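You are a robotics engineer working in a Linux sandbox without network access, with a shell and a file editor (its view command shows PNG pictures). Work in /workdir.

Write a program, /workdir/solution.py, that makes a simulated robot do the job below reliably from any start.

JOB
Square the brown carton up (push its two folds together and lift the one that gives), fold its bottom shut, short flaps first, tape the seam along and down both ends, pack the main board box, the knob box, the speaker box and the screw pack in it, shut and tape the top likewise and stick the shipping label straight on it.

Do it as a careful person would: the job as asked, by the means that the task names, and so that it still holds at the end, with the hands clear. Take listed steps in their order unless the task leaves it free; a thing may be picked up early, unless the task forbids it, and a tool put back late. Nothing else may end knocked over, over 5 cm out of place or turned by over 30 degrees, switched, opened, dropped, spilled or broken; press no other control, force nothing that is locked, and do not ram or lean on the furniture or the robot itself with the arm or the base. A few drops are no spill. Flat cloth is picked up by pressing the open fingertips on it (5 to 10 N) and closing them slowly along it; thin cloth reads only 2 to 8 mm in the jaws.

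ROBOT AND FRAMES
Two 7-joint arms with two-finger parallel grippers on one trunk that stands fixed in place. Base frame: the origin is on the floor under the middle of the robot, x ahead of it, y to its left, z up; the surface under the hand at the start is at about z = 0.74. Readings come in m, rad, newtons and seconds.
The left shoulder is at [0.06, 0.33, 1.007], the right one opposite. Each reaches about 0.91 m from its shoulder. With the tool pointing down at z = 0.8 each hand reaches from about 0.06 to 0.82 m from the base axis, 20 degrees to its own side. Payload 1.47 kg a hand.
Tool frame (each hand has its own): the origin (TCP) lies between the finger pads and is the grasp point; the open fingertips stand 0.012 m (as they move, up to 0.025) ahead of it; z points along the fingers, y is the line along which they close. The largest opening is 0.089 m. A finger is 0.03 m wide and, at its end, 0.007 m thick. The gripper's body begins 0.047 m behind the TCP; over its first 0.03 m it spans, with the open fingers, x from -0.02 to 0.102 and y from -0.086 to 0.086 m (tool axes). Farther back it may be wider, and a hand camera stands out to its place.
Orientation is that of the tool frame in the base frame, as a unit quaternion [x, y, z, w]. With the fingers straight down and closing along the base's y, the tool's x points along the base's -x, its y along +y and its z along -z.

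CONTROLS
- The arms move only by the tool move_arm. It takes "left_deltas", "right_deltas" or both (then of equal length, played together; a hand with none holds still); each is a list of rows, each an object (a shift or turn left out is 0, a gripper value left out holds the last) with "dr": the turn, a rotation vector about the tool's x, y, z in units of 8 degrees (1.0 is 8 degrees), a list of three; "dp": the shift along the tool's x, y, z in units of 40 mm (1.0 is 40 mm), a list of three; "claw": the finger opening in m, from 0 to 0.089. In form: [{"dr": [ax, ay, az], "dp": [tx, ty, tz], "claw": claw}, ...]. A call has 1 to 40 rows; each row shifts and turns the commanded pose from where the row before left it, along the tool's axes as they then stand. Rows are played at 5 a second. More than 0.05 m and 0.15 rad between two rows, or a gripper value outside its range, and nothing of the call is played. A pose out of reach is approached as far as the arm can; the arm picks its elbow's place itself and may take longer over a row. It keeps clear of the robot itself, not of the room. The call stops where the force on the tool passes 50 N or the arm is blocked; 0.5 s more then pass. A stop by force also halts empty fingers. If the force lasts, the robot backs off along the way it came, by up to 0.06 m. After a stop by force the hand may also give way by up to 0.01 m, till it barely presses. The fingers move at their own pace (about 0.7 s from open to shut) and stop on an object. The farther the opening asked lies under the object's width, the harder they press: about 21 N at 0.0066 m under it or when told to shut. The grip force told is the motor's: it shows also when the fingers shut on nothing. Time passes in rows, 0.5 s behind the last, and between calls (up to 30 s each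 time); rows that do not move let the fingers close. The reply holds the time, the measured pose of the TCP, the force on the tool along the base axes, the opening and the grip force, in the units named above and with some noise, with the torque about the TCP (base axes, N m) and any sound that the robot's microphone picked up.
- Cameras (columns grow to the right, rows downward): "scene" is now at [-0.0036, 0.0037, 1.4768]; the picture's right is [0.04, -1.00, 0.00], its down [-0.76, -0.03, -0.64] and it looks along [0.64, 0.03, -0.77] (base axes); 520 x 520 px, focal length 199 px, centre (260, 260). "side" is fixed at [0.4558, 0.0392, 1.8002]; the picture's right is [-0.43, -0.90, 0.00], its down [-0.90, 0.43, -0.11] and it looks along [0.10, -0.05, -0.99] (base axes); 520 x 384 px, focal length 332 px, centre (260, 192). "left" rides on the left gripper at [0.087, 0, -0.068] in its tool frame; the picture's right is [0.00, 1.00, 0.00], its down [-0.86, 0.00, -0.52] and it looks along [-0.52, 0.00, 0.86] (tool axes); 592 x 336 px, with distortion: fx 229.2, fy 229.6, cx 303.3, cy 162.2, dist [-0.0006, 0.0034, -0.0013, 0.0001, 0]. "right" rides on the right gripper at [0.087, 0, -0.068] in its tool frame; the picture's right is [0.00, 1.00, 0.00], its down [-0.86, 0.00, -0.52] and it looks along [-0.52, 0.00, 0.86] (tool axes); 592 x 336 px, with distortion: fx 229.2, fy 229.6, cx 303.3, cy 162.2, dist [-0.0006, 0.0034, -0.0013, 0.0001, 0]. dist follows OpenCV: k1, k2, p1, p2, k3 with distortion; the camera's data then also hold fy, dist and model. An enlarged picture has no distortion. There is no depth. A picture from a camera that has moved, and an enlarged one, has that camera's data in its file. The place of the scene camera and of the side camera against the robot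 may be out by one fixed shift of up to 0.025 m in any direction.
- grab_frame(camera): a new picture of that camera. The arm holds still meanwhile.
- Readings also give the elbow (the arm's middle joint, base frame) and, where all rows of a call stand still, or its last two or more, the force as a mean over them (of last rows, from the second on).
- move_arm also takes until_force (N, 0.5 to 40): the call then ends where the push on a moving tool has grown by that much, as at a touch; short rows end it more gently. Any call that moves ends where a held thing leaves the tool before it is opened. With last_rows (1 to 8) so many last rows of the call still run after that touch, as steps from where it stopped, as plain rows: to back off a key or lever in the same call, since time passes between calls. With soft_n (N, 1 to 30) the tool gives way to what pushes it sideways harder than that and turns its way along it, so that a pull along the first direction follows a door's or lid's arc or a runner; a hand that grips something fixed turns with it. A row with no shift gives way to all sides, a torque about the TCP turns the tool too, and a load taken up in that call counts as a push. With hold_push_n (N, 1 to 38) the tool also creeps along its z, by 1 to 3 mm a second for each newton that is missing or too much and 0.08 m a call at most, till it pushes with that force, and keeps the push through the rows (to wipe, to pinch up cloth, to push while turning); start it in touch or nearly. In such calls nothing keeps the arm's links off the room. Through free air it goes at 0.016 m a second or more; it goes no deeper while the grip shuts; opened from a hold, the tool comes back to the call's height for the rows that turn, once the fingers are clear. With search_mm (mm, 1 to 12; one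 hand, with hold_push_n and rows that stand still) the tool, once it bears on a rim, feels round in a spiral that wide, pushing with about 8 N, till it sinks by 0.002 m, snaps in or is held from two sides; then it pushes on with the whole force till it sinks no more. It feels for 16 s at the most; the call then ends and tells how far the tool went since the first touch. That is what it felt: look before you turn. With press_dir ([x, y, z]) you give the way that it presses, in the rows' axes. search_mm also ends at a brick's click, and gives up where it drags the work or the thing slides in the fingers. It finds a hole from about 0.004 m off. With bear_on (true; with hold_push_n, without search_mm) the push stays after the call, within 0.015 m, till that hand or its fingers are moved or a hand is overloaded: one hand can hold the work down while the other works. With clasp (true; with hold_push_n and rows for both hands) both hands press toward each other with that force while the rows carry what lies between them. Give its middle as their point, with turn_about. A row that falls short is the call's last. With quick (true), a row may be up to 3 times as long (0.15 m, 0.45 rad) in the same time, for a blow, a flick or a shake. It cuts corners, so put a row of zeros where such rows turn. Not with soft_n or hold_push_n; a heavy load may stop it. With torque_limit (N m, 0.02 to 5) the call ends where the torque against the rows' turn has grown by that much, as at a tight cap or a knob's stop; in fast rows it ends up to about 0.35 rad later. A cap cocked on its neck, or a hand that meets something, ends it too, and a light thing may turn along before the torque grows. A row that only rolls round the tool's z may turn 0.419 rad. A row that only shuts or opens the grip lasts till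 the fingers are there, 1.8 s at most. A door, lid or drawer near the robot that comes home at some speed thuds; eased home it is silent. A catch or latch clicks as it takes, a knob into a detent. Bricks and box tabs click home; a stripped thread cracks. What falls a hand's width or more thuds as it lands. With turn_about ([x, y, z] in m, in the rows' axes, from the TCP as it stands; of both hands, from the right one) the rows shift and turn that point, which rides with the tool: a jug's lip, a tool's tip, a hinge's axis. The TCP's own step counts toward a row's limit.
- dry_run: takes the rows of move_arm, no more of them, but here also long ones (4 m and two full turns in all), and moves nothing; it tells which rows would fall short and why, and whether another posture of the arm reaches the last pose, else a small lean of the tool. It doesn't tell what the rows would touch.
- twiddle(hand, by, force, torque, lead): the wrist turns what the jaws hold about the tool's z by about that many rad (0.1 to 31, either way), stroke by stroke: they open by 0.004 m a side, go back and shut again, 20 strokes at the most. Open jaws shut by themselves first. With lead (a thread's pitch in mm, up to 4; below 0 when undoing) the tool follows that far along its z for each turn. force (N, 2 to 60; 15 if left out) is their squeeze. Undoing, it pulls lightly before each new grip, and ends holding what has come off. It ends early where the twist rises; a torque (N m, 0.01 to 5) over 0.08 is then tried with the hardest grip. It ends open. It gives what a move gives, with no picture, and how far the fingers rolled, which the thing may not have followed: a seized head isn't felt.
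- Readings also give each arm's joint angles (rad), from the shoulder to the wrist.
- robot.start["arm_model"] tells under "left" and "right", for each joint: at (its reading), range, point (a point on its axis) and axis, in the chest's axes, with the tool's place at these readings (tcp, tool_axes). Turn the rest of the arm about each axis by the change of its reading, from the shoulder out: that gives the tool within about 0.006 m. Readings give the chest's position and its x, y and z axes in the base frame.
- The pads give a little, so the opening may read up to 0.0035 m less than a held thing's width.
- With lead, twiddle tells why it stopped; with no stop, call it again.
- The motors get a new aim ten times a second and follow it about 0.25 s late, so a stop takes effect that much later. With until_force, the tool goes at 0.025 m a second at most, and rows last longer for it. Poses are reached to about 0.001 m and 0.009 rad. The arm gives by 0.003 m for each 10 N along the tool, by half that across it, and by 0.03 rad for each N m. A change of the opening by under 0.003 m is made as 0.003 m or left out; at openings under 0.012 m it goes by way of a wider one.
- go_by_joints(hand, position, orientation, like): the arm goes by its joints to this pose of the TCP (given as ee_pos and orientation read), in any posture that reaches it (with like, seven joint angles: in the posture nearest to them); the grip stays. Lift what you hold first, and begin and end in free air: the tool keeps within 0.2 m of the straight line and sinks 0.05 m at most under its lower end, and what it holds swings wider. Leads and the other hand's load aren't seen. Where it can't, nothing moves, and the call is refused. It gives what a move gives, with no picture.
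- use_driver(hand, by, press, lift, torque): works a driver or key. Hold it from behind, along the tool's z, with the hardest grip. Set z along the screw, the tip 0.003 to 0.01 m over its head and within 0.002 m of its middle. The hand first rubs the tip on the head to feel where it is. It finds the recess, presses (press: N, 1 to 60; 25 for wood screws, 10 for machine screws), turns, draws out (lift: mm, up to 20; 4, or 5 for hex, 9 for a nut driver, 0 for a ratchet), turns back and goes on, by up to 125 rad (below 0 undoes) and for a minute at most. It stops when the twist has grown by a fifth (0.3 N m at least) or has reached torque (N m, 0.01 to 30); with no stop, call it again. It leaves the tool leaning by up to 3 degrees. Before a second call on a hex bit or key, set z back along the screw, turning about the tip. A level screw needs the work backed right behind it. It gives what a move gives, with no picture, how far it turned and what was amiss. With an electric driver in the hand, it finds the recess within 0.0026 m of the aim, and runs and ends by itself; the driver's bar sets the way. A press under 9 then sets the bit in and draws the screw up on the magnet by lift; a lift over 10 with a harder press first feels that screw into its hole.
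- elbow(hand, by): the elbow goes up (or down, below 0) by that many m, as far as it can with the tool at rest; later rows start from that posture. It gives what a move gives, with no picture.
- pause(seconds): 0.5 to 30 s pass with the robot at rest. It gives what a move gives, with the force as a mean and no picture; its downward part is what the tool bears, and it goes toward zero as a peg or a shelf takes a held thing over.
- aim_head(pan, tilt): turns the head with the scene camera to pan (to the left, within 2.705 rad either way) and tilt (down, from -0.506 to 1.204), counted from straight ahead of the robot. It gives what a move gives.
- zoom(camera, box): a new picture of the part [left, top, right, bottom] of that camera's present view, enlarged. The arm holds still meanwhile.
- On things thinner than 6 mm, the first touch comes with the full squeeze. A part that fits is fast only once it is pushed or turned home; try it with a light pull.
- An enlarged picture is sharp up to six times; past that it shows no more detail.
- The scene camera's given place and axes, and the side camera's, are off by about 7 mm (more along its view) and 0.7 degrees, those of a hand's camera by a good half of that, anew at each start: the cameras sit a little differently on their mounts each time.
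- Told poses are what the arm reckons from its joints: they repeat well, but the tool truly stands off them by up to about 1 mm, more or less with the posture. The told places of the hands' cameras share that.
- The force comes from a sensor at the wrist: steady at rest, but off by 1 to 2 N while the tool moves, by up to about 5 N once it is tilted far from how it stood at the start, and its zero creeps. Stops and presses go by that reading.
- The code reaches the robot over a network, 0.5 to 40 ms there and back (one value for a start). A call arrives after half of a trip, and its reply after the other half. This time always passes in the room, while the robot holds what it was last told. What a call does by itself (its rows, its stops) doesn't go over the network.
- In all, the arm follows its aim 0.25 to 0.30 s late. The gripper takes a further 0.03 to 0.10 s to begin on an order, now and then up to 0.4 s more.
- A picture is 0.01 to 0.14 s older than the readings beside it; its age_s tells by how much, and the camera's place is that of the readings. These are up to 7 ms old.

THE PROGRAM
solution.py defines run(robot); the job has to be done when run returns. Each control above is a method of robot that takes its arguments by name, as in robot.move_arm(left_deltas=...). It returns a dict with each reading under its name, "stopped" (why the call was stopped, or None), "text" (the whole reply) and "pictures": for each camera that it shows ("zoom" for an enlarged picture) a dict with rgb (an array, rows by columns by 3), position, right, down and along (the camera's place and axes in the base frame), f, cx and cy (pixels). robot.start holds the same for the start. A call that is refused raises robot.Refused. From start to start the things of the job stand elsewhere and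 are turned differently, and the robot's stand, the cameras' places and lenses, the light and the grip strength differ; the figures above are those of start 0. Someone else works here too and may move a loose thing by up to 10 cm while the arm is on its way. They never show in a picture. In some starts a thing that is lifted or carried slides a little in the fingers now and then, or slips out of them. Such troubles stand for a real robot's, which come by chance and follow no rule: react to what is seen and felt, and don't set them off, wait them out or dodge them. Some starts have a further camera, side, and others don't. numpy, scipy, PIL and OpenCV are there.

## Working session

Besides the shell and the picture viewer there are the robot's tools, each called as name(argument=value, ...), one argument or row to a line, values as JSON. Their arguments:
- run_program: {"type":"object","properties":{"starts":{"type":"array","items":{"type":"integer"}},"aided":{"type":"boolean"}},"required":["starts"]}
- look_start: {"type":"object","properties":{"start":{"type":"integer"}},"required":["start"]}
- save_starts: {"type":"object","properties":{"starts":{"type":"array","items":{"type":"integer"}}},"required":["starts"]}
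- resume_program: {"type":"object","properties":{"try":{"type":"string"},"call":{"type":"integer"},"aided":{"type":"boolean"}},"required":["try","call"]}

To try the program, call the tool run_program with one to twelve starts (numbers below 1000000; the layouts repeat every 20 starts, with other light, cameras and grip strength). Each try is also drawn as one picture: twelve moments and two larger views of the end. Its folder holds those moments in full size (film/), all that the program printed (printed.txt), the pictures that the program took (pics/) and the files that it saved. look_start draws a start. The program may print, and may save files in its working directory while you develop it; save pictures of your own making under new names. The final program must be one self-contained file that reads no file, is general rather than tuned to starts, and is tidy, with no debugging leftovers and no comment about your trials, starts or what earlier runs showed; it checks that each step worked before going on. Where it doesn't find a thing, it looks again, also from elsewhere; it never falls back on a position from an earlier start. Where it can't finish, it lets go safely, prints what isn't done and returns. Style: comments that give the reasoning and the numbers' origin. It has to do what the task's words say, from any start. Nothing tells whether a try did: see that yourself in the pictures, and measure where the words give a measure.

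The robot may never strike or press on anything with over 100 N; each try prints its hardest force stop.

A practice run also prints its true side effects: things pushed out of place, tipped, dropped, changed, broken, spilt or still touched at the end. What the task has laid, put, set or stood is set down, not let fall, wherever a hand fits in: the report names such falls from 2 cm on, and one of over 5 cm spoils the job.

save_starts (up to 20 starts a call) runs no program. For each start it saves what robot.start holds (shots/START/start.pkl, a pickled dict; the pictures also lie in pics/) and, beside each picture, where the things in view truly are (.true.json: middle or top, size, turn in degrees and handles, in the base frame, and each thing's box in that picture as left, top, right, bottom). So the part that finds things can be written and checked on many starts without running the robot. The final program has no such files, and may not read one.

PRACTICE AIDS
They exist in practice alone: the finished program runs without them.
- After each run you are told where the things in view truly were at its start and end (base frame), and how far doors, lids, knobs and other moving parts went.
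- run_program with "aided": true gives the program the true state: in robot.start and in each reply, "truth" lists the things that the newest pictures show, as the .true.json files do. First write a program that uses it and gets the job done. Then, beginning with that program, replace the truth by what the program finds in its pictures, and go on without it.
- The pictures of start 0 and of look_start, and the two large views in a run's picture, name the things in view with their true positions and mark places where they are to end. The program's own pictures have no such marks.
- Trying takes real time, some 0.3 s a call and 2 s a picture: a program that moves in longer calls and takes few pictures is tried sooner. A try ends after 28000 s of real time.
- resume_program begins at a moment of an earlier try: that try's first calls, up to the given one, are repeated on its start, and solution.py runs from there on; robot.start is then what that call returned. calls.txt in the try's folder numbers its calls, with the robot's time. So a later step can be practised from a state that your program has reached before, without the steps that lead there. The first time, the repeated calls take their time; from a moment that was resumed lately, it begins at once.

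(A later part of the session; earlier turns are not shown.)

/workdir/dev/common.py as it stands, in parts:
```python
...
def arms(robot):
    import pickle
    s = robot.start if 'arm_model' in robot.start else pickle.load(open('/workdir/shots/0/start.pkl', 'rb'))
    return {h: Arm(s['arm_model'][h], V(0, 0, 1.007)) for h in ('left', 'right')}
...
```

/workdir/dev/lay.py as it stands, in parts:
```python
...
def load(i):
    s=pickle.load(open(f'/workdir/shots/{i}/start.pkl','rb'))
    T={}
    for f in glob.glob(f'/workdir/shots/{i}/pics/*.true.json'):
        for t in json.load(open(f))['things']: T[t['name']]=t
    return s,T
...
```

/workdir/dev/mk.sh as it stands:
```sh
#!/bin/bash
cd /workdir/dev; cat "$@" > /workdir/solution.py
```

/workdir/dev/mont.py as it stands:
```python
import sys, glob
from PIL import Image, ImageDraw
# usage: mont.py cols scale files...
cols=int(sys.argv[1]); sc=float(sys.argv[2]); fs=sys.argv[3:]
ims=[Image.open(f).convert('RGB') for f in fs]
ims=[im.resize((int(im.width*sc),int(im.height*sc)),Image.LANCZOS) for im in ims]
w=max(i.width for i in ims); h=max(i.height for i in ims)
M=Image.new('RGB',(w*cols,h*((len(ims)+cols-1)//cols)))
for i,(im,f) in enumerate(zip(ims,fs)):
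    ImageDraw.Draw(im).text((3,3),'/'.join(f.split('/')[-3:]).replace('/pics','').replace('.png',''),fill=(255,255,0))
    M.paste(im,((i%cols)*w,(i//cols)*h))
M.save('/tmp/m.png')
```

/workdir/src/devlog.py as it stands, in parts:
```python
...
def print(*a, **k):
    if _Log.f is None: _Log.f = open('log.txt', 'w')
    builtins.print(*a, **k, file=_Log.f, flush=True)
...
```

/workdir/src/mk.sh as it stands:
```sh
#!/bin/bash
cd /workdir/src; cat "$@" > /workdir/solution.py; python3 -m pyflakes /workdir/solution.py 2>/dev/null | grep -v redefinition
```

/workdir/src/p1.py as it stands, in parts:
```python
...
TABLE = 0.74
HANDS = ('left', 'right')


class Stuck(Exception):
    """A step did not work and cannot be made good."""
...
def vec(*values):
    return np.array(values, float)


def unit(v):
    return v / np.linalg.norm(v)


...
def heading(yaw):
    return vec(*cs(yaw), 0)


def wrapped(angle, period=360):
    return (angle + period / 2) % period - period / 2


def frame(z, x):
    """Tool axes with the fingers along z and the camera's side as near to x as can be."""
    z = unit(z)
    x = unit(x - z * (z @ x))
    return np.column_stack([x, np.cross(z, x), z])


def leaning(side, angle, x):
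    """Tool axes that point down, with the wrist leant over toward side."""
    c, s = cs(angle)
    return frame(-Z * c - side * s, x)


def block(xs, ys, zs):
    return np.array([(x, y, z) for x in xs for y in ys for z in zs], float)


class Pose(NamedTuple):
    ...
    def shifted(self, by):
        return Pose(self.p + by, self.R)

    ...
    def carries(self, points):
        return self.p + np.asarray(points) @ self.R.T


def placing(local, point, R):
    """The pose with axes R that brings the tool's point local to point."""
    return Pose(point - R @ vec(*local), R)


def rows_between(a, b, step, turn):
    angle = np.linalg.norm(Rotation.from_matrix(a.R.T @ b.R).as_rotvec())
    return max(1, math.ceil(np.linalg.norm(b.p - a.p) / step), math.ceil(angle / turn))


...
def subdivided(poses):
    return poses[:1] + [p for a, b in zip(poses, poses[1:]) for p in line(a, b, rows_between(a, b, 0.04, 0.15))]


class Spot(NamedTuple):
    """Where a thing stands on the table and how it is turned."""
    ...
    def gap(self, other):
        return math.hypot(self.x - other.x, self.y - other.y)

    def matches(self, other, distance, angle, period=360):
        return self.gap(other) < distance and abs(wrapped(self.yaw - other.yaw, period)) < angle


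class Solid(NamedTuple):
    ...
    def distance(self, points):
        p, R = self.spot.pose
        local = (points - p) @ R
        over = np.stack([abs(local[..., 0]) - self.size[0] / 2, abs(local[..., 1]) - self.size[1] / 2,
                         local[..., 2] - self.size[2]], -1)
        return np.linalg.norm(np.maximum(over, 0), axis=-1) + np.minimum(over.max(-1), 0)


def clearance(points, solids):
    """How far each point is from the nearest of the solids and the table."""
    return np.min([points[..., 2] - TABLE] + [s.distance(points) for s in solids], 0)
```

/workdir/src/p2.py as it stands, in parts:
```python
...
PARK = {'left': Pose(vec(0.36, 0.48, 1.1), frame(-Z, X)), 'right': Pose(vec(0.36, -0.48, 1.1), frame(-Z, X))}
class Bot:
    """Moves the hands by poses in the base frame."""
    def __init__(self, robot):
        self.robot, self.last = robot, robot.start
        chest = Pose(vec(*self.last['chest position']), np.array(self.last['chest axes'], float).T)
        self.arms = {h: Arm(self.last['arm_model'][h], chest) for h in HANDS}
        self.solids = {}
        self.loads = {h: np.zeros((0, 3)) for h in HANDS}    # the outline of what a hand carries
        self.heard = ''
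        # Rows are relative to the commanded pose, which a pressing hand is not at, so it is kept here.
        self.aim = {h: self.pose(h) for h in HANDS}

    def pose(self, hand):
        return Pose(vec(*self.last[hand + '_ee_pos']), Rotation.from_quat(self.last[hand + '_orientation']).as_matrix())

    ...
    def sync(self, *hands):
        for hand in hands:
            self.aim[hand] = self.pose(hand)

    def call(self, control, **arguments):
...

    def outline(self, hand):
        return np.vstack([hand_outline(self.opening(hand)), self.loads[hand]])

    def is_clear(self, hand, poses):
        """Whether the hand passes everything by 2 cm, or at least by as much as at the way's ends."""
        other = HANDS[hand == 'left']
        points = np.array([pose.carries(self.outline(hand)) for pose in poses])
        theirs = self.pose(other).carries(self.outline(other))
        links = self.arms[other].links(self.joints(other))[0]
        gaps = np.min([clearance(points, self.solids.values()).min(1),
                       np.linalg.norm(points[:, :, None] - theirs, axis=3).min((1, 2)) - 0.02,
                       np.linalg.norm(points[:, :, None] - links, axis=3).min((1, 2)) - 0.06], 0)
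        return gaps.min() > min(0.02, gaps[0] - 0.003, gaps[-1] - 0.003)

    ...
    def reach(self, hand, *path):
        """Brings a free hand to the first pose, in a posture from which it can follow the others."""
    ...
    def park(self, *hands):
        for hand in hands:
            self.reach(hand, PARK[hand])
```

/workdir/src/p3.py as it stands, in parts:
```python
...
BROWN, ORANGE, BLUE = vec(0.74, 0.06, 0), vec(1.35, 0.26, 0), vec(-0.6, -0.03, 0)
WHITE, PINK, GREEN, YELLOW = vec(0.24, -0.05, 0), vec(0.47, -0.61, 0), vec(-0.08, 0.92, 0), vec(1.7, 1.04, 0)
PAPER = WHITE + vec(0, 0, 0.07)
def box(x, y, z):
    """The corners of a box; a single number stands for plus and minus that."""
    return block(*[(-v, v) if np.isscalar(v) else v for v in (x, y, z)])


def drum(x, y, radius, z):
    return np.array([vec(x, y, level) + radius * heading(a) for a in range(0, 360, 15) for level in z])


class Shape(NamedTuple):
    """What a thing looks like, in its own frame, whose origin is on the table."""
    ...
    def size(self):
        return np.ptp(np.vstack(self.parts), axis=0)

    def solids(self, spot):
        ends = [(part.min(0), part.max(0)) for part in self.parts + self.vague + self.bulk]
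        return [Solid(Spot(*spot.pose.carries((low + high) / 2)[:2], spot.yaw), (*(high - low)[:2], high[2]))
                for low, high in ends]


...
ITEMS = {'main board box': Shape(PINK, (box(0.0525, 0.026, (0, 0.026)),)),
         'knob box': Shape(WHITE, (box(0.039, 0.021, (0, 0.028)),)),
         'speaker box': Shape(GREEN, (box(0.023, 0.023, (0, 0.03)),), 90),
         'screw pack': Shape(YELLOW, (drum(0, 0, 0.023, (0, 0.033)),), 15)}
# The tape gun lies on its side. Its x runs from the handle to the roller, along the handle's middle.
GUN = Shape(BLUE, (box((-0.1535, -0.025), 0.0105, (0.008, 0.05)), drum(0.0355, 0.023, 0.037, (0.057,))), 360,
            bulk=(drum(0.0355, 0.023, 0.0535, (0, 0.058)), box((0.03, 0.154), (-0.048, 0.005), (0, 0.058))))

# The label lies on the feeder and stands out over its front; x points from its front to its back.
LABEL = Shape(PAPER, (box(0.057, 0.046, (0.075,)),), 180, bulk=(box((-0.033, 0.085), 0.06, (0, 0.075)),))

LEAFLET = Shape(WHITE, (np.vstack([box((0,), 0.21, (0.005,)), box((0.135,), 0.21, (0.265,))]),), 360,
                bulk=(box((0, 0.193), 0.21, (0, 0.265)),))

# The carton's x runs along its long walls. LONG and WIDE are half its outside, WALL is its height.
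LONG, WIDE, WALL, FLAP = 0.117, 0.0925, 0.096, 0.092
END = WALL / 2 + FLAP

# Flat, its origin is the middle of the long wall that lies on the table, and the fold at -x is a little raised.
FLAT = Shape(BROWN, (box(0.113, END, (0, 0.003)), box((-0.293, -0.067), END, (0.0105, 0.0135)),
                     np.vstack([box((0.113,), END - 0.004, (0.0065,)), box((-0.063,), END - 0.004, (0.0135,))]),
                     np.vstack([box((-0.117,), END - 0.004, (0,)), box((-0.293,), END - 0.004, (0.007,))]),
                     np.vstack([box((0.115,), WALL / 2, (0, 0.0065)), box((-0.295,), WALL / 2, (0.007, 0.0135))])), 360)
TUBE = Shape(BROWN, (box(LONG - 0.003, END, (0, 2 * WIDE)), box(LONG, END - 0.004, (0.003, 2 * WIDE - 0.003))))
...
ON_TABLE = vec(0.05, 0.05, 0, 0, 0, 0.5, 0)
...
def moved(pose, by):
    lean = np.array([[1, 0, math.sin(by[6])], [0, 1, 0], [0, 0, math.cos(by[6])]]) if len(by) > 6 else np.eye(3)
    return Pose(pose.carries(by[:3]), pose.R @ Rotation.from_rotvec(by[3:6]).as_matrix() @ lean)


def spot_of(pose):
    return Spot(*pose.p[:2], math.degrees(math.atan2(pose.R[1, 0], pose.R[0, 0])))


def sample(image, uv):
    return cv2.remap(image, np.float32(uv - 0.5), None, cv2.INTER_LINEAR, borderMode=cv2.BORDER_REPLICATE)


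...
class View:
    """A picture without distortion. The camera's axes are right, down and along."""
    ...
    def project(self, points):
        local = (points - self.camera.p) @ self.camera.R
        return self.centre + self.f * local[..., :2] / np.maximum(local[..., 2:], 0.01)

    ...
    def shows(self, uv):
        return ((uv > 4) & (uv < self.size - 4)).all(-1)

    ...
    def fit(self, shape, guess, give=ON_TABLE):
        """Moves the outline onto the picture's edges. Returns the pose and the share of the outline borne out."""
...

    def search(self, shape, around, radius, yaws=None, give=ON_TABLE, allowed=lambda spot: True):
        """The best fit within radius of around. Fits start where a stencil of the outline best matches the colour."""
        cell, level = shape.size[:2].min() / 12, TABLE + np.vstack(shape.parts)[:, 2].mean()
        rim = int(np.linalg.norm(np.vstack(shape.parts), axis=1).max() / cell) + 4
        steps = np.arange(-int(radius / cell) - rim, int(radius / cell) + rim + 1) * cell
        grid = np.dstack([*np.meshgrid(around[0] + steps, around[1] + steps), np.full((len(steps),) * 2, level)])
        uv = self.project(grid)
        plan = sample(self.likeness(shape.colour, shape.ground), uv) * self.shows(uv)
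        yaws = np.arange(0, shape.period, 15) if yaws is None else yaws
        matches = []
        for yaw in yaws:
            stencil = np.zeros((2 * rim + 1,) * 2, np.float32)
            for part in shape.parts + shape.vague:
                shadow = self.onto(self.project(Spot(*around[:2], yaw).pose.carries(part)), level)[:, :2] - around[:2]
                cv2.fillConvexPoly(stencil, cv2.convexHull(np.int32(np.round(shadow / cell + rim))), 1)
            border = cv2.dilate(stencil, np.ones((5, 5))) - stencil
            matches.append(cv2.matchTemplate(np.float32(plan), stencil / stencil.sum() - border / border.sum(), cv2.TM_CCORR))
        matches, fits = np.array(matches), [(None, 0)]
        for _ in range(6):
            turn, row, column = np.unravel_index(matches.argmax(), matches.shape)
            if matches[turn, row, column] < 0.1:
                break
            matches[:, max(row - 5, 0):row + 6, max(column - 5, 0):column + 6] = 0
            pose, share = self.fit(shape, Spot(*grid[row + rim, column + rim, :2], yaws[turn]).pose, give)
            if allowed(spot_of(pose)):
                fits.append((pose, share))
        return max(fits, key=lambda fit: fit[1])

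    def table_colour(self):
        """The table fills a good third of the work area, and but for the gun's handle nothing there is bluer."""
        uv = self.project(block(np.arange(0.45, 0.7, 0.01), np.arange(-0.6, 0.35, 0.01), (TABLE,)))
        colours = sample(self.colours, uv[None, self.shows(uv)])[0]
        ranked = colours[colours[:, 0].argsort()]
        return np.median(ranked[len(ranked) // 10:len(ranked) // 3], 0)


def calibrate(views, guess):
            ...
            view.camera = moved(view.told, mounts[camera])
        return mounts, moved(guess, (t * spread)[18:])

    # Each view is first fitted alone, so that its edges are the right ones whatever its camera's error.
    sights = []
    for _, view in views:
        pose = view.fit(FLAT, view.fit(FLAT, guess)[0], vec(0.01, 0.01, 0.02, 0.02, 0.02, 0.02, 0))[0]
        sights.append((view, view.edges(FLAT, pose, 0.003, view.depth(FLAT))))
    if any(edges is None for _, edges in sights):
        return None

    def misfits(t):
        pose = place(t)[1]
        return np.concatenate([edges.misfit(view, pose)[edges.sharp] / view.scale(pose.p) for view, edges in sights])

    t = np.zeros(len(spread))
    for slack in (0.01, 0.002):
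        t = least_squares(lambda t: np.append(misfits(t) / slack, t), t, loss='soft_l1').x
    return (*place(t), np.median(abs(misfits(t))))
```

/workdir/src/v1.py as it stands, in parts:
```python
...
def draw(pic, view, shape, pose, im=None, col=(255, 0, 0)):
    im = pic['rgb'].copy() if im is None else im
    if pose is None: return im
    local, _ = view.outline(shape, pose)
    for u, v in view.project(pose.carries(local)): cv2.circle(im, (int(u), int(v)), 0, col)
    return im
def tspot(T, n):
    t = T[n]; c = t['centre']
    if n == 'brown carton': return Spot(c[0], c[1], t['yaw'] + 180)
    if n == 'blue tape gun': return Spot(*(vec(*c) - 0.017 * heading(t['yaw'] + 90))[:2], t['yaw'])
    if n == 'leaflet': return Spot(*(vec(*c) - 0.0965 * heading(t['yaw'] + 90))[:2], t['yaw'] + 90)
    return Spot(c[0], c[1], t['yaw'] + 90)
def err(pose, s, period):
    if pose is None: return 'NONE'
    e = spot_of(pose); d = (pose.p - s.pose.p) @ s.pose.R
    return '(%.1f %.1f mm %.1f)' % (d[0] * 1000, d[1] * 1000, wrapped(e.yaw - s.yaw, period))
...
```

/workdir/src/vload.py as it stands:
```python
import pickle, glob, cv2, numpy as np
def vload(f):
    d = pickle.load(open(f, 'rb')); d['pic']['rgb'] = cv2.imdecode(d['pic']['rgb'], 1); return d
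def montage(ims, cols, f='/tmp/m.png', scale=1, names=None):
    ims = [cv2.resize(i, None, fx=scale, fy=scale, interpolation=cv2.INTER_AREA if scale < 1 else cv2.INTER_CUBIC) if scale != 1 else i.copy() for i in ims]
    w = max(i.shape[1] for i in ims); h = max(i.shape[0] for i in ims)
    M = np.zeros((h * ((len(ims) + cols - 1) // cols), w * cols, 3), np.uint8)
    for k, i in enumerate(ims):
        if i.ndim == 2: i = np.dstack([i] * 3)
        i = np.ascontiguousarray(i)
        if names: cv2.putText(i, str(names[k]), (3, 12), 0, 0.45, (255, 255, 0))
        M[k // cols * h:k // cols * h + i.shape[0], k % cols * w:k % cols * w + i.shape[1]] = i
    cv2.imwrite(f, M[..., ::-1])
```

View /tmp/m.png

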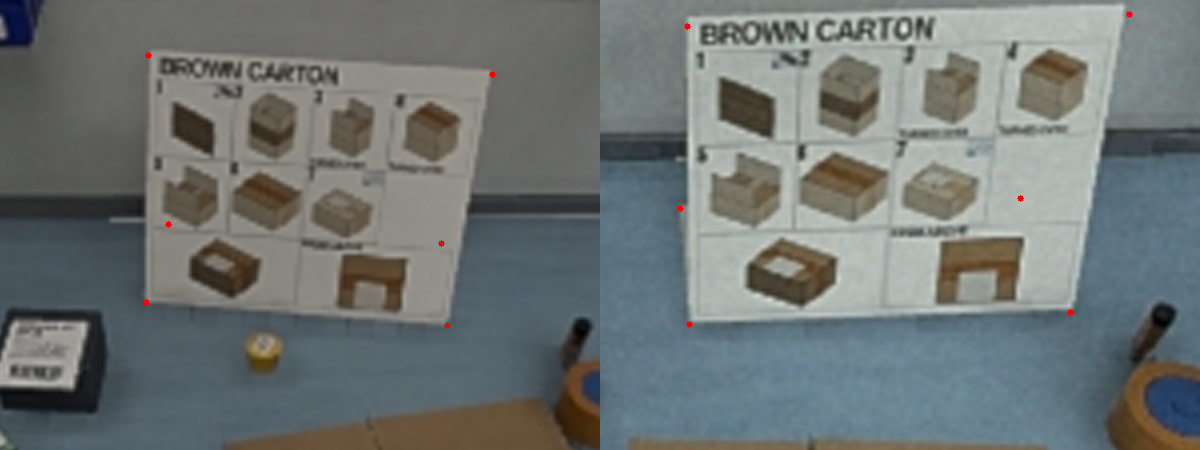

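```bash
cd /workdir/src; python3 - <<'EOF'
s=open('p3.py').read()
a=s.index('GUN = Shape'); b=s.index('# The label lies')
s=s[:a]+'''GUN = Shape(BLUE, (box((-0.15, -0.025), 0.0102, (0.0145, 0.0435)), drum(0.037, 0.027, 0.0357, (0.0545,))), 360,
            bulk=(drum(0.037, 0.027, 0.0535, (0, 0.057)), box((0.03, 0.154), (-0.048, 0.005), (0, 0.058))))

'''+s[b:]
a=s.index('LEAFLET = Shape'); b=s.index("# The carton's x")
s=s[:a]+'''# The leaflet leans back from its lower edge. Only its lower part is seen against the table.
LEAFLET = Shape(WHITE, (np.vstack([box((0,), 0.21, (0,)), box((0.06,), 0.21, (0.118,))]),), 360,
                vague=(np.vstack([box((0.055,), 0.21, (0.108,)), box((0.135,), 0.21, (0.265,))]),))

'''+s[b:]
s=s.replace("LABEL = Shape(PAPER, (box(0.057, 0.046, (0.075,)),), 180,","LABEL = Shape(PAPER, (box(0.057, 0.046, (0.075,)),), 360,")
open('p3.py','w').write(s)
EOF
cat > v5.py <<'EOF'
exec(open('v1.py').read().split("if __name__")[0])
import json
out = {}; ims = []
for i in range(20):
    s = pickle.load(open(f'../shots/{i}/start.pkl', 'rb')); T = {}
    for f in glob.glob(f'../shots/{i}/pics/*.true.json'):
        for t in json.load(open(f))['things']: T[t['name']] = t
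    c = T['brown carton inside']; flat = Spot(*(vec(*c['top']) + 0.042 * heading(c['yaw'] + 90))[:2], c['yaw'] + 180)
    pic = s['pictures']['scene']; v = View(pic); v.colours -= v.table_colour()
    p, sh = v.search(FLAT, vec(0.52, -0.12), 0.25, np.arange(45, 140, 15))
    d = flat.pose.p - p.p; v.camera = v.camera.shifted(d)
    g, sg = v.search(GUN, vec(0.55, -0.55), 0.25); l, sl = v.search(LEAFLET, vec(0.8, -0.15), 0.25, np.arange(-30, 31, 10))
    L = {'carton': flat, 'leaflet': spot_of(l), 'gun': tspot(T, 'blue tape gun') if 'blue tape gun' in T else spot_of(g)}
    for n in list(ITEMS) + ['shipping label']: L[n] = tspot(T, n) if n in T else None
    out[i] = {k: v and tuple(v) for k, v in L.items()}
    fp = flat.pose; gap = (L['gun'].pose.carries((0.037, 0.027, 0)) - fp.p) @ fp.R
    print(i, 'flat %.2f' % sh, np.round(flat, 2), 'gun %.2f' % sg, np.round(spot_of(g), 3), 'blue tape gun' in T and err(g, L['gun'], 360), 'roll gap %.3f at h %.3f' % (-gap[0] - .295 - .0535, -gap[1]), 'leaflet %.2f' % sl, np.round(spot_of(l), 2), [n for n in L if L[n] is None])
    im = draw(pic, v, LEAFLET, l); draw(pic, v, GUN, g, im); ims.append(im[100:360, 150:510])
pickle.dump(out, open('layouts.pkl', 'wb')); montage(ims, 5)
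EOF
python3 v5.py
```

```text
0 flat 0.97 [  0.54  -0.14 100.  ] gun 1.00 [ 0.688 -0.526 31.421] False roll gap 0.014 at h 0.101 leaflet 0.52 [  0.87  -0.28 -16.29] []
1 flat 0.97 [ 0.57 -0.12 90.  ] gun 1.00 [ 0.686 -0.528  8.555] False roll gap 0.027 at h 0.153 leaflet 0.32 [ 0.78 -0.27 -0.11] []
2 flat 1.00 [ 0.47 -0.15 99.  ] gun 1.00 [ 0.587 -0.584 16.469] False roll gap 0.062 at h 0.077 leaflet 0.62 [  0.79  -0.31 -13.53] []
3 flat 1.00 [ 0.51 -0.07 94.  ] gun 1.00 [ 0.508 -0.495 24.37 ] False roll gap 0.038 at h -0.008 leaflet 0.57 [ 0.77 -0.23 -1.41] []
4 flat 0.86 [ 0.62 -0.1  90.  ] gun 1.00 [ 0.64  -0.542 10.278] False roll gap 0.060 at h 0.056 leaflet 0.12 [  0.77  -0.29 -34.87] []
5 flat 0.99 [ 0.51 -0.09 92.  ] gun 1.00 [ 0.519 -0.514  5.993] False roll gap 0.050 at h 0.025 leaflet 0.68 [  0.78  -0.2  -10.33] []
6 flat 1.00 [ 0.57 -0.2  90.  ] gun 1.00 [ 0.595 -0.653 10.928] False roll gap 0.071 at h 0.061 leaflet 0.48 [1.09 0.07 0.3 ] []
7 flat 0.99 [ 0.62 -0.14 94.  ] gun 0.91 [  0.649  -0.588 -12.801] False roll gap 0.088 at h 0.037 leaflet 0.21 [  0.8   -0.34 -31.59] []
8 flat 0.96 [ 0.53 -0.09 83.  ] gun 1.00 [ 0.635 -0.524 10.909] False roll gap 0.028 at h 0.188 leaflet 0.91 [  0.72  -0.13 -12.74] []
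9 flat 0.97 [  0.46  -0.16 106.  ] gun 1.00 [ 0.593 -0.529 18.853] False roll gap 0.019 at h 0.060 leaflet 0.47 [ 0.79 -0.39  0.93] []
10 flat 0.61 [ 0.44 -0.12 92.  ] gun 0.93 [  0.597  -0.619 -12.181] False roll gap 0.143 at h 0.177 leaflet 0.52 [  0.73  -0.18 -12.12] []
11 flat 1.00 [ 0.47 -0.18 99.  ] gun 1.00 [ 0.634 -0.597 15.617] False roll gap 0.055 at h 0.134 leaflet 0.30 [  0.8    0.13 -14.99] []
12 flat 0.93 [  0.46  -0.19 103.  ] gun 1.00 [ 0.604 -0.59   2.979] False roll gap 0.052 at h 0.096 leaflet 0.41 [ 0.84 -0.41 -8.25] []
13 flat 1.00 [ 0.36 -0.08 87.  ] gun 1.00 [ 0.483 -0.55  20.767] False roll gap 0.072 at h 0.170 leaflet 0.79 [ 0.67 -0.24  1.76] []
14 flat 1.00 [ 0.54 -0.22 96.  ] gun 1.00 [ 0.68  -0.638 16.534] False roll gap 0.047 at h 0.130 leaflet 0.34 [  0.86  -0.41 -38.35] []
15 flat 1.00 [ 0.34 -0.07 90.  ] gun 1.00 [ 0.468 -0.549  4.924] False roll gap 0.103 at h 0.167 leaflet 1.00 [  0.69  -0.18 -15.31] []
16 flat 0.97 [  0.57  -0.18 100.  ] gun 1.00 [ 0.635 -0.638 23.624] False roll gap 0.077 at h 0.016 leaflet 0.52 [ 0.78 -0.34  8.27] []
17 flat 1.00 [ 0.57 -0.2  90.  ] gun 1.00 [ 0.587 -0.646 10.613] False roll gap 0.064 at h 0.053 leaflet 0.76 [ 0.83 -0.28 -1.41] []
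18 flat 0.99 [ 0.57 -0.2  90.  ] gun 1.00 [ 0.587 -0.646 10.788] (-5.4 -2.4 mm 0.8) roll gap 0.061 at h 0.059 leaflet 0.24 [  0.74  -0.4  -34.65] []
19 flat 0.98 [  0.5   0.  113. ] gun 1.00 [ 0.572 -0.411 -0.283] False roll gap 0.048 at h -0.052 leaflet 0.43 [ 0.75 -0.17  2.73] []
```

```bash
cd /workdir/src; python3 - <<'EOF'
s=open('p1.py').read()
s=s.replace("HANDS = ('left', 'right')\n","HANDS = ('left', 'right')\nSIDE = {'left': 1, 'right': -1}\n")
s=s.replace('''        return self.p + np.asarray(points) @ self.R.T
''','''        return self.p + np.asarray(points) @ self.R.T

    def backed(self, by):
        return self.shifted(-by * self.R[:, 2])

    def then(self, local):
        return Pose(self.carries(local.p), self.R @ local.R)

    def inverse(self):
        return Pose(-self.p @ self.R, self.R.T)
''')
s=s.replace('''    """How far each point is from the nearest of the solids and the table."""
    return np.min([points[..., 2] - TABLE] + [s.distance(points) for s in solids], 0)''','''    """How far each point is from the nearest of the solids and the table."""
    return np.min([points[..., 2] - TABLE] + [s.distance(points) for s in solids], 0)


def gap(outline, poses, solids):
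    """How near an outline comes to the solids on its way through the poses."""
    points = np.vstack([pose.carries(outline) for pose in subdivided(list(poses))])
    return min([s.distance(points).min() for s in solids], default=1)''')
open('p1.py','w').write(s)
s=open('p2.py').read()
s=s.replace("        self.solids = {}\n","        self.solids = {}                                     # for each thing, the boxes that it fills\n")
s=s.replace("self.solids.values()","self.obstacles()")
s=s.replace('''    def outline(self, hand):''','''    def obstacles(self, *but):
        return [solid for name, solids in self.solids.items() if name not in but for solid in solids]

    def outline(self, hand):''')
s=s.replace('''        for hand in hands:
            self.reach(hand, PARK[hand])''','''        for hand in hands:
            if rows_between(self.pose(hand), PARK[hand], 0.01, 0.05) > 1:
                self.reach(hand, PARK[hand])''')
open('p2.py','w').write(s)
s=open('p3.py').read()
s=s.replace("END = WALL / 2 + FLAP\n","END = WALL / 2 + FLAP\n# The rim's height over the table: standing on the top flaps, and on the shut bottom. FLOOR is the floor's inside.\nUPENDED, UPRIGHT, FLOOR = 0.187, 0.098, 0.008\n")
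open('p3.py','w').write(s)
EOF
cat > p4.py <<'EOF'

class Scene:
    """Takes the pictures, and keeps where the things were last seen."""

    def __init__(self, bot):
        self.bot, self.shapes, self.spots = bot, {}, {}
        self.whole = {hand: View(bot.last['pictures'][hand]) for hand in HANDS}
        self.rides = {hand: bot.pose(hand).inverse().then(self.whole[hand].told) for hand in HANDS}
        self.mounts = {camera: np.zeros(6) for camera in ('scene',) + HANDS}
        self.tints = {}      # the table's colour in each camera
        self.table = None    # the table's outline

    def note(self, name, shape, spot):
        self.shapes[name], self.spots[name], self.bot.solids[name] = shape, spot, shape.solids(spot)
        return spot

    def view(self, camera, points):
        """An enlarged picture of these points."""
        whole = self.whole[camera]
        if camera in HANDS:
            self.bot.call('pause', seconds=0.5)    # a picture is older than the readings, so the hand has to rest
            whole.camera = self.bot.pose(camera).then(self.rides[camera])
        uv = whole.project(points)
        half = whole.size / 2 * np.clip((np.ptp(uv, axis=0) / whole.size).max(), 1 / 6, 0.98)
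        middle = np.clip((uv.min(0) + uv.max(0)) / 2, half, whole.size - half)
        corners = np.append(middle - half, middle + half).clip(0, np.tile(whole.size, 2))
        view = View(self.bot.call('zoom', camera=camera, box=corners.tolist())['pictures']['zoom'])
        view.camera = moved(view.told, self.mounts[camera])
        if camera not in self.tints:
            self.tints[camera] = view.table_colour()
        view.colours -= self.tints[camera]
        return view

    def view_of(self, shape, around, radius, camera='scene'):
        return self.view(camera, np.vstack([Spot(*around).pose.carries(np.vstack(shape.parts)) + corner
                                            for corner in box(radius + 0.015, radius + 0.015, (0,))]))

    def margin(self, point):
        """How far inside the table's edge a point lies."""
        return cv2.pointPolygonTest(self.table, (float(point[0]), float(point[1])), True)

    def look(self, name, shape, around, radius, camera='scene', turn=180, give=ON_TABLE):
        """Looks for a thing within radius and turn of around. Returns its pose, or None."""
        def allowed(spot):
            inside = name in ITEMS and clearance(spot.pose.p + Z * 0.02, self.bot.obstacles(name, *ITEMS)) < 0
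            return self.margin(spot) > -0.02 and not inside and abs(wrapped(spot.yaw - around.yaw, shape.period)) < turn + 10

        yaws = around.yaw + np.arange(-min(turn, shape.period / 2), min(turn, shape.period / 2) + 1, 10)
        pose, share = self.view_of(shape, around, radius, camera).search(shape, around, radius, yaws, give, allowed)
        if share < 0.6:
            return None
        if radius > 2 * shape.size.max():    # it was small in that picture
            return self.look(name, shape, spot_of(pose), 0.02, camera, 20, give)
        spot = spot_of(pose)
        self.note(name, shape, spot._replace(yaw=around.yaw + wrapped(spot.yaw - around.yaw, shape.period)))
        return pose

    def overlook(self, hand, around, height=0.3):
        """Holds a hand's camera straight over a place, or as near to that as the arm reaches."""
        shoulder = self.bot.arms[hand].points[1]
        way = vec(around[0], around[1], shoulder[2]) - shoulder
        ahead, point = unit(way), vec(around[0], around[1], TABLE)
        eye = point + Z * height - ahead * max(np.linalg.norm(way) - 0.72, 0)
        along = unit(point - eye)
        camera = Pose(eye, frame(along, np.cross(ahead, Z)))
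        self.bot.reach(hand, camera.then(self.rides[hand].inverse()))

    def locate(self, name, shape=None, around=None, radius=0.12, hands=HANDS, **how):
        """Finds a thing from the head; failing that with these hands out of the way, and then from above."""
        shape, around = shape or self.shapes[name], around or self.spots[name]
        pose = self.look(name, shape, around, radius, **how)
        if pose is None and hands:
            self.bot.park(*hands)
            pose = self.look(name, shape, around, radius + 0.1, **how)
        places = [(around.x, around.y), *block((0.45, 0.75), (0.25, -0.15, -0.55), (0,))]
        for place in places:
            hand = HANDS[place[1] < -0.1]
            if pose is None and hand in hands and math.dist(place[:2], around[:2]) < radius + 0.25:
                self.overlook(hand, place, 0.3 + shape.size[2] * 0.6)
                pose = self.look(name, shape, Spot(*place[:2], around.yaw), 0.25, hand, **how)
                self.bot.park(hand)
        if pose is None:
            raise Stuck('the %s is not to be seen' % name)
        return pose

    def stands(self, name):
        """Whether a thing still stands where it was seen, though arms may hide half of it now."""
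        shape, spot = self.shapes[name], self.spots[name]
        pose, share = self.view_of(shape, spot, 0.02).fit(shape, spot.pose)
        return share > 0.3 and spot_of(pose).matches(spot, 0.004, 2, shape.period)

    def survey(self):
        """Finds the table and all things on it, and calibrates the cameras."""
        bot = self.bot
        bot.call('aim_head', pan=0.0, tilt=0.95)
        bot.park(*HANDS)
        self.whole['scene'] = View(bot.call('grab_frame', camera='scene')['pictures']['scene'])
        self.trace_table()
        self.locate('leaflet', LEAFLET, Spot(0.8, -0.15, 0), 0.25, (), turn=30)
        self.locate('carton', FLAT, Spot(0.5, -0.12, 90), 0.25, turn=50)
        for _ in range(3):
            if self.calibrate():
                break
        else:
            raise Stuck('the cameras do not agree')
        self.trace_table()
        self.locate('leaflet', hands=(), turn=10)
        self.locate('label', LABEL, Spot(0.68, 0.12, 0), 0.25, turn=50)
        self.locate('gun', GUN, Spot(0.58, -0.55, 0), 0.22)
        for name, shape in ITEMS.items():
            self.locate(name, shape, Spot(0.56, 0.1, 0), 0.33)

    def trace_table(self):
        """The table's outline is the hull of the largest patch of its colour."""
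        grid = block(np.arange(0.1, 1.2, 0.005), np.arange(-1, 0.7, 0.005), (TABLE,)).reshape(220, -1, 3)
        view = self.view('scene', box((0.25, 1), (-0.8, 0.5), (TABLE,)))
        uv = view.project(grid)
        alike = np.linalg.norm(cv2.blur(sample(view.colours, uv), (3, 3)) * (1, 1, 1.8), axis=2) < 0.1
        patches = cv2.morphologyEx(np.uint8(alike & view.shows(uv)), cv2.MORPH_OPEN, np.ones((5, 5)))
        _, labels, stats, _ = cv2.connectedComponentsWithStats(patches)
        self.table = cv2.convexHull(np.float32(grid[labels == 1 + stats[1:, cv2.CC_STAT_AREA].argmax(), :2]))

    def calibrate(self):
        """Each hand looks at the flat carton from both sides. False if it has been moved meanwhile."""
        self.locate('carton', turn=20)
        spot, views = self.spots['carton'], []
        for hand in HANDS:
            for lean, x, back, height in ((31, -1, 0.1, 0.24), (0, 1, 0.08, 0.27)):
                local = Pose(vec(-0.09 + SIDE[hand] * 0.05, back, height), leaning(Y, lean, x * Y))
                self.bot.reach(hand, spot.pose.then(local))
                views.append((hand, self.view_of(FLAT, spot, 0.03, hand)))
            self.bot.park(hand)
        if not self.stands('carton'):
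            return False
        views.append(('scene', self.view_of(FLAT, spot, 0.03)))
        mounts, pose, misfit = calibrate(views, spot.pose)
        if misfit > 0.0005:
            return False
        self.mounts = mounts
        self.note('carton', FLAT, spot_of(pose))
        return True
EOF
python3 - <<'EOF'
s=open('/workdir/src/p3.py').read()
s=s.replace("""    if any(edges is None for _, edges in sights):
        return None
""","""    if any(edges is None for _, edges in sights):
        return None, None, 1
""")
s=s.replace("def search(self, shape, around, radius, yaws=None, give=ON_TABLE, allowed=lambda spot: True):","def search(self, shape, around, radius, yaws, give=ON_TABLE, allowed=lambda spot: True):")
s=s.replace("        yaws = np.arange(0, shape.period, 15) if yaws is None else yaws\n","")
s=s.replace("[:, :2] - around[:2]","[:, :2] - vec(*around[:2])")
open('/workdir/src/p3.py','w').write(s)
EOF
cat > devlog.py <<'EOF'

# ---- dev only
import builtins, pickle, os, time, traceback
np.set_printoptions(precision=4, suppress=True, linewidth=220)
class _Log:
    f = None; n = 0; pics = 0; truth = {}; keep = False; last = None
def print(*a, **k):
    if _Log.f is None: _Log.f = open('log.txt', 'w')
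    builtins.print(*a, **k, file=_Log.f, flush=True)
def truth(r):
    return {t['name']: t for t in r.get('truth') or []}
def state(T):
    c = T.get('brown carton')
    s = ' '.join('%s=%s' % (''.join(w[0] for w in n.split()[2:]), t['now']) for n, t in sorted(T.items()) if 'now' in t)
    return '%s %s' % (c and (c['centre'], c['yaw'], c['tilt']), s)
_call = Bot.call
def call(self, control, **a):
    _Log.n += 1
    try:
        r = _call(self, control, **a)
    except self.robot.Refused as e:
        print('   REFUSED', _Log.n, control, str(e)[:200]); raise
    _Log.last = r
    if truth(r): _Log.truth = truth(r)
    extra = [l[:130] for l in r['text'].split('\n') if not l.startswith(('left_', 'right_', 'chest', 'head ', 'clock', 'stops so far', 'left joints', 'right joints')) and 'rip' not in l[:12] and 'as much as was asked' not in l]
    if extra and control not in ('zoom', 'grab_frame'): print('   !! call', _Log.n, control, extra)
    if control == 'go_by_joints': print('   joints', _Log.n, a['hand'], np.round(a['like'], 1), 't=%.0f' % r['clock'])
    if control == 'zoom':
        _Log.pics += 1
        if _Log.keep:
            pic = r['pictures']['zoom']; d = {'truth': r.get('truth'), 'camera': a['camera'], 'pic': dict(pic)}; d['pic']['rgb'] = cv2.imencode('.png', pic['rgb'])[1]
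            pickle.dump(d, open('v%03d.pkl' % _Log.n, 'wb'))
    return r
Bot.call = call
def tspot(T, n, shape):
    key = {'gun': 'blue tape gun', 'label': 'shipping label', 'carton': 'brown carton'}.get(n, n)
    if key not in T: return None
    t = T[key]; c = t['centre']
    if n == 'carton':
        if shape.size[2] > 0.05 and shape is not TUBE and 'brown carton inside' in T: c = T['brown carton inside']['top']
        return Spot(c[0], c[1], t['yaw'] + 180)
    if n == 'gun': return Spot(*(vec(*c) - 0.017 * heading(t['yaw'] + 90))[:2], t['yaw'])
    if n == 'leaflet': return Spot(*(vec(*c) - 0.0965 * heading(t['yaw'] + 90))[:2], t['yaw'] + 90)
    return Spot(c[0], c[1], t['yaw'] + 90)
_search = View.search
def search(self, *a, **k):
    r = _search(self, *a, **k); _Log.share = r[1]; return r
View.search = search
_look = Scene.look
def look(self, name, shape, around, radius, camera='scene', *a, **k):
    pose = _look(self, name, shape, around, radius, camera, *a, **k)
    s = tspot(_Log.truth, name, shape); e = ''
    if s and pose is not None:
        d = pose.p - s.pose.p; e = 'err %.1f %.1f %.1f' % (d[0] * 1000, d[1] * 1000, wrapped(spot_of(pose).yaw - s.yaw, shape.period))
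    print('  look', _Log.n, name, camera, 'NONE' if pose is None else np.round(self.spots[name], 3), '%.2f' % _Log.share, e, state(_Log.truth) if name == 'carton' else '')
    return pose
Scene.look = look
_stands = Scene.stands
def stands(self, name):
    r = _stands(self, name)
    if not r: print('  NOT STANDING', _Log.n, name)
    return r
Scene.stands = stands
_calibrate = calibrate
def calibrate(*a):
    r = _calibrate(*a); print('  calibrate', r[0] and np.array(list(r[0].values())).round(4).tolist(), r[2]); return r
EOF
cat > x1.py <<'EOF'
def run(robot):
    _Log.keep = True
    b = Bot(robot); s = Scene(b); t0 = time.time()
    try:
        s.survey()
        print(s.table[:, 0].round(2).tolist())
        for n in list(ITEMS) + ['label', 'gun']:
            hand = HANDS[n == 'gun']; s.overlook(hand, s.spots[n], 0.22 + 0.07 * (n in ('label', 'gun')))
            s.look(n, s.shapes[n], s.spots[n], 0.11, hand, 30)
    except Exception:
        print(traceback.format_exc())
    print('clock', b.last['clock'], 'real', time.time() - t0)
EOF
./mk.sh p1.py p2.py p3.py p4.py devlog.py x1.py; python3 -c "
import ast; ast.parse(open('/workdir/solution.py').read())"
```

```text
(no output)
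```

run_program(
  starts=[9,13,19],
  aided=true,
)

```text
start 9: the program ran to its end; ended at 9 s after 6 calls; force stops 0; side effects: none; picture: runs/031_start9/film.png
truly, at the start (base frame, m): brown carton middle [0.461, -0.155, 0.742], turned -74.0 degrees; main board box middle [0.414, 0.068, 0.753], turned -162.0 degrees; brown carton inside top [0.42, -0.167, 0.833], turned -74.0 degrees; knob box middle [0.395, 0.207, 0.754], turned 44.0 degrees; speaker box middle [0.507, 0.119, 0.755], turned 10.0 degrees; screw pack middle [0.62, 0.224, 0.756], turned 134.0 degrees; shipping label middle [0.644, 0.073, 0.815], turned -115.0 degrees; brown carton left bottom flap middle [0.367, -0.156, 0.749], turned to 0.0 degrees (shut 90.0, open 0.0); brown carton front bottom flap middle [0.371, -0.181, 0.742], turned to 0.0 degrees (shut 90.0, open 0.0); brown carton left wall middle [0.454, -0.131, 0.749], turned to 2.0 degrees (shut 90.0, open 0.0); brown carton back bottom flap middle [0.42, -0.354, 0.752], turned to 0.0 degrees (shut 90.0, open 0.0); brown carton back wall middle [0.511, -0.328, 0.752], turned to 178.0 degrees (shut 90.0, open 0.0); brown carton left top flap middle [0.54, -0.106, 0.749], turned to 0.0 degrees (shut 90.0, open 0.0); label feeder middle [0.668, 0.062, 0.777], turned -115.0 degrees; brown carton front top flap middle [0.551, -0.129, 0.742], turned to 0.0 degrees (shut 90.0, open 0.0); brown carton back top flap middle [0.601, -0.302, 0.752], turned to 0.0 degrees (shut 90.0, open 0.0)
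truly, at the end (base frame, m): brown carton middle [0.461, -0.155, 0.742], turned -74.0 degrees; main board box middle [0.414, 0.068, 0.753], turned -162.0 degrees; brown carton inside top [0.42, -0.167, 0.833], turned -74.0 degrees; knob box middle [0.395, 0.207, 0.754], turned 44.0 degrees; speaker box middle [0.507, 0.119, 0.755], turned 10.0 degrees; screw pack middle [0.62, 0.224, 0.756], turned 134.0 degrees; shipping label middle [0.644, 0.073, 0.815], turned -115.0 degrees; brown carton back bottom flap middle [0.42, -0.354, 0.752], turned to 0.0 degrees (shut 90.0, open 0.0); brown carton back wall middle [0.511, -0.328, 0.752], turned to 178.0 degrees (shut 90.0, open 0.0); blue tape gun middle [0.584, -0.505, 0.769], turned 19.0 degrees
truly, parts that move: brown carton left bottom flap turns from 90 (shut) to 0 (open) degrees: 0 at the start, 0 to 0 on the way, 0 at the end; brown carton front bottom flap turns from 90 (shut) to 0 (open) degrees: 0 at the start, 0 to 0 on the way, 0 at the end; brown carton left wall turns from 90 (shut) to 0 (open) degrees: 2 at the start, 2 to 2 on the way, 2 at the end; brown carton back bottom flap turns from 90 (shut) to 0 (open) degrees: 0 at the start, 0 to 0 on the way, 0 at the end; brown carton back wall turns from 90 (shut) to 0 (open) degrees: 178 at the start, 178 to 178 on the way, 178 at the end; brown carton left top flap turns from 90 (shut) to 0 (open) degrees: 0 at the start, 0 to 0 on the way, 0 at the end; brown carton front top flap turns from 90 (shut) to 0 (open) degrees: 0 at the start, 0 to 0 on the way, 0 at the end; brown carton back top flap turns from 90 (shut) to 0 (open) degrees: 0 at the start, 0 to 0 on the way, 0 at the end

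start 13: the program ran to its end; ended at 11 s after 6 calls; force stops 0; side effects: none; picture: runs/031_start13/film.png
truly, at the start (base frame, m): brown carton middle [0.36, -0.083, 0.742], turned -93.0 degrees; main board box middle [0.417, 0.318, 0.753], turned -161.0 degrees; brown carton inside top [0.318, -0.081, 0.833], turned -93.0 degrees; knob box middle [0.304, 0.31, 0.754], turned 27.0 degrees; speaker box middle [0.422, 0.106, 0.755], turned 46.0 degrees; screw pack middle [0.331, 0.083, 0.756], turned 6.0 degrees; shipping label middle [0.505, 0.139, 0.815], turned -88.0 degrees; label feeder middle [0.531, 0.14, 0.777], turned -88.0 degrees; brown carton left wall middle [0.361, -0.058, 0.749], turned to 2.0 degrees (shut 90.0, open 0.0); brown carton left top flap middle [0.451, -0.062, 0.749], turned to 0.0 degrees (shut 90.0, open 0.0); brown carton front top flap middle [0.454, -0.088, 0.742], turned to 0.0 degrees (shut 90.0, open 0.0); brown carton left bottom flap middle [0.271, -0.053, 0.749], turned to 0.0 degrees (shut 90.0, open 0.0); brown carton front bottom flap middle [0.266, -0.078, 0.742], turned to 0.0 degrees (shut 90.0, open 0.0); brown carton back wall middle [0.351, -0.263, 0.752], turned to 178.0 degrees (shut 90.0, open 0.0); brown carton back top flap middle [0.445, -0.267, 0.752], turned to 0.0 degrees (shut 90.0, open 0.0); foam bin middle [0.863, 0.27, 1.103], turned -90.0 degrees
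truly, at the end (base frame, m): brown carton middle [0.36, -0.083, 0.742], turned -93.0 degrees; main board box middle [0.417, 0.318, 0.753], turned -161.0 degrees; brown carton inside top [0.318, -0.081, 0.833], turned -93.0 degrees; knob box middle [0.304, 0.31, 0.754], turned 27.0 degrees; speaker box middle [0.422, 0.106, 0.755], turned 46.0 degrees; screw pack middle [0.331, 0.083, 0.756], turned 6.0 degrees; shipping label middle [0.505, 0.139, 0.815], turned -88.0 degrees; blue tape gun middle [0.47, -0.523, 0.769], turned 20.0 degrees; brown carton right wall middle [0.35, -0.288, 0.745], turned to 2.0 degrees (shut 90.0, open 0.0); brown carton right top flap middle [0.439, -0.292, 0.745], turned to -0.0 degrees (shut 90.0, open 0.0); brown carton back wall middle [0.351, -0.263, 0.752], turned to 178.0 degrees (shut 90.0, open 0.0); brown carton back top flap middle [0.445, -0.267, 0.752], turned to 0.0 degrees (shut 90.0, open 0.0); brown carton right bottom flap middle [0.26, -0.283, 0.745], turned to -0.0 degrees (shut 90.0, open 0.0); brown carton back bottom flap middle [0.257, -0.258, 0.752], turned to 0.0 degrees (shut 90.0, open 0.0)
truly, parts that move: brown carton left wall turns from 90 (shut) to 0 (open) degrees: 2 at the start, 2 to 2 on the way, 2 at the end; brown carton left top flap turns from 90 (shut) to 0 (open) degrees: 0 at the start, 0 to 0 on the way, 0 at the end; brown carton front top flap turns from 90 (shut) to 0 (open) degrees: 0 at the start, 0 to 0 on the way, 0 at the end; brown carton left bottom flap turns from 90 (shut) to 0 (open) degrees: 0 at the start, 0 to 0 on the way, 0 at the end; brown carton front bottom flap turns from 90 (shut) to 0 (open) degrees: 0 at the start, 0 to 0 on the way, 0 at the end; brown carton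 back wall turns from 90 (shut) to 0 (open) degrees: 178 at the start, 178 to 178 on the way, 178 at the end; brown carton back top flap turns from 90 (shut) to 0 (open) degrees: 0 at the start, 0 to 0 on the way, 0 at the end; brown carton back bottom flap turns from 90 (shut) to 0 (open) degrees: 0 at the start, 0 to 0 on the way, 0 at the end

start 19: the program ran to its end; ended at 13 s after 6 calls; force stops 0; side effects: none; picture: runs/031_start19/film.png
truly, at the start (base frame, m): brown carton middle [0.503, 0.001, 0.742], turned -67.0 degrees; main board box middle [0.675, 0.331, 0.753], turned -40.0 degrees; brown carton inside top [0.464, -0.015, 0.833], turned -67.0 degrees; knob box middle [0.379, 0.342, 0.754], turned -36.0 degrees; speaker box middle [0.49, 0.343, 0.755], turned 53.0 degrees; screw pack middle [0.434, 0.219, 0.756], turned -106.0 degrees; shipping label middle [0.694, 0.147, 0.815], turned -89.0 degrees; brown carton left bottom flap middle [0.41, -0.011, 0.749], turned to 0.0 degrees (shut 90.0, open 0.0); brown carton front bottom flap middle [0.416, -0.035, 0.742], turned to 0.0 degrees (shut 90.0, open 0.0); brown carton left wall middle [0.493, 0.024, 0.749], turned to 2.0 degrees (shut 90.0, open 0.0); brown carton back bottom flap middle [0.485, -0.201, 0.752], turned to 0.0 degrees (shut 90.0, open 0.0); brown carton left top flap middle [0.576, 0.059, 0.749], turned to 0.0 degrees (shut 90.0, open 0.0); brown carton front top flap middle [0.589, 0.037, 0.742], turned to 0.0 degrees (shut 90.0, open 0.0); brown carton back wall middle [0.572, -0.165, 0.752], turned to 178.0 degrees (shut 90.0, open 0.0); brown carton back top flap middle [0.659, -0.129, 0.752], turned to 0.0 degrees (shut 90.0, open 0.0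); label feeder middle [0.72, 0.147, 0.777], turned -89.0 degrees
truly, at the end (base frame, m): brown carton middle [0.503, 0.001, 0.742], turned -67.0 degrees; main board box middle [0.675, 0.331, 0.753], turned -40.0 degrees; brown carton inside top [0.464, -0.015, 0.833], turned -67.0 degrees; knob box middle [0.379, 0.342, 0.754], turned -36.0 degrees; speaker box middle [0.49, 0.343, 0.755], turned 53.0 degrees; screw pack middle [0.434, 0.219, 0.756], turned -106.0 degrees; shipping label middle [0.694, 0.147, 0.815], turned -89.0 degrees; blue tape gun middle [0.572, -0.39, 0.769], turned 0.0 degrees
truly, parts that move: brown carton left bottom flap turns from 90 (shut) to 0 (open) degrees: 0 at the start, 0 to 0 on the way, 0 at the end; brown carton front bottom flap turns from 90 (shut) to 0 (open) degrees: 0 at the start, 0 to 0 on the way, 0 at the end; brown carton left wall turns from 90 (shut) to 0 (open) degrees: 2 at the start, 2 to 2 on the way, 2 at the end; brown carton back bottom flap turns from 90 (shut) to 0 (open) degrees: 0 at the start, 0 to 0 on the way, 0 at the end; brown carton left top flap turns from 90 (shut) to 0 (open) degrees: 0 at the start, 0 to 0 on the way, 0 at the end; brown carton front top flap turns from 90 (shut) to 0 (open) degrees: 0 at the start, 0 to 0 on the way, 0 at the end; brown carton back wall turns from 90 (shut) to 0 (open) degrees: 178 at the start, 178 to 178 on the way, 178 at the end; brown carton back top flap turns from 90 (shut) to 0 (open) degrees: 0 at the start, 0 to 0 on the way, 0 at the end
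```

```bash
cd /workdir/src
for s in 9 13 19; do cat ../runs/031_start$s/log.txt | cut -c1-250 | tail -12; done; ls ../runs/031_start9/pics; python3 ../dev/mont.py 3 1 $(for s in 9 13 19; do ls ../runs/031_start$s/pics/*zoom*.png | tail -1; done)
```

```text
  File "solution.py", line 885, in run
    s.survey()
    ~~~~~~~~^^
  File "solution.py", line 772, in survey
    self.locate('leaflet', LEAFLET, Spot(0.8, -0.15, 0), 0.25, (), turn=30)
    ~~~~~~~~~~~^^^^^^^^^^^^^^^^^^^^^^^^^^^^^^^^^^^^^^^^^^^^^^^^^^^^^^^^^^^^
  File "solution.py", line 750, in locate
    hand = HANDS[place[1] < -0.1]
           ~~~~~^^^^^^^^^^^^^^^^^
TypeError: tuple indices must be integers or slices, not numpy.bool

clock 8.4 real 14.472932577133179
  File "solution.py", line 885, in run
    s.survey()
    ~~~~~~~~^^
  File "solution.py", line 772, in survey
    self.locate('leaflet', LEAFLET, Spot(0.8, -0.15, 0), 0.25, (), turn=30)
    ~~~~~~~~~~~^^^^^^^^^^^^^^^^^^^^^^^^^^^^^^^^^^^^^^^^^^^^^^^^^^^^^^^^^^^^
  File "solution.py", line 750, in locate
    hand = HANDS[place[1] < -0.1]
           ~~~~~^^^^^^^^^^^^^^^^^
TypeError: tuple indices must be integers or slices, not numpy.bool

clock 10.7 real 18.33079767227173
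  File "solution.py", line 885, in run
    s.survey()
    ~~~~~~~~^^
  File "solution.py", line 772, in survey
    self.locate('leaflet', LEAFLET, Spot(0.8, -0.15, 0), 0.25, (), turn=30)
    ~~~~~~~~~~~^^^^^^^^^^^^^^^^^^^^^^^^^^^^^^^^^^^^^^^^^^^^^^^^^^^^^^^^^^^^
  File "solution.py", line 750, in locate
    hand = HANDS[place[1] < -0.1]
           ~~~~~^^^^^^^^^^^^^^^^^
TypeError: tuple indices must be integers or slices, not numpy.bool

clock 12.2 real 18.94037413597107
000_left.json
000_left.png
000_right.json
000_right.png
000_scene.json
000_scene.png
000_side.json
000_side.png
005_scene.json
005_scene.png
006_zoom.json
006_zoom.png
007_zoom.json
007_zoom.png
```

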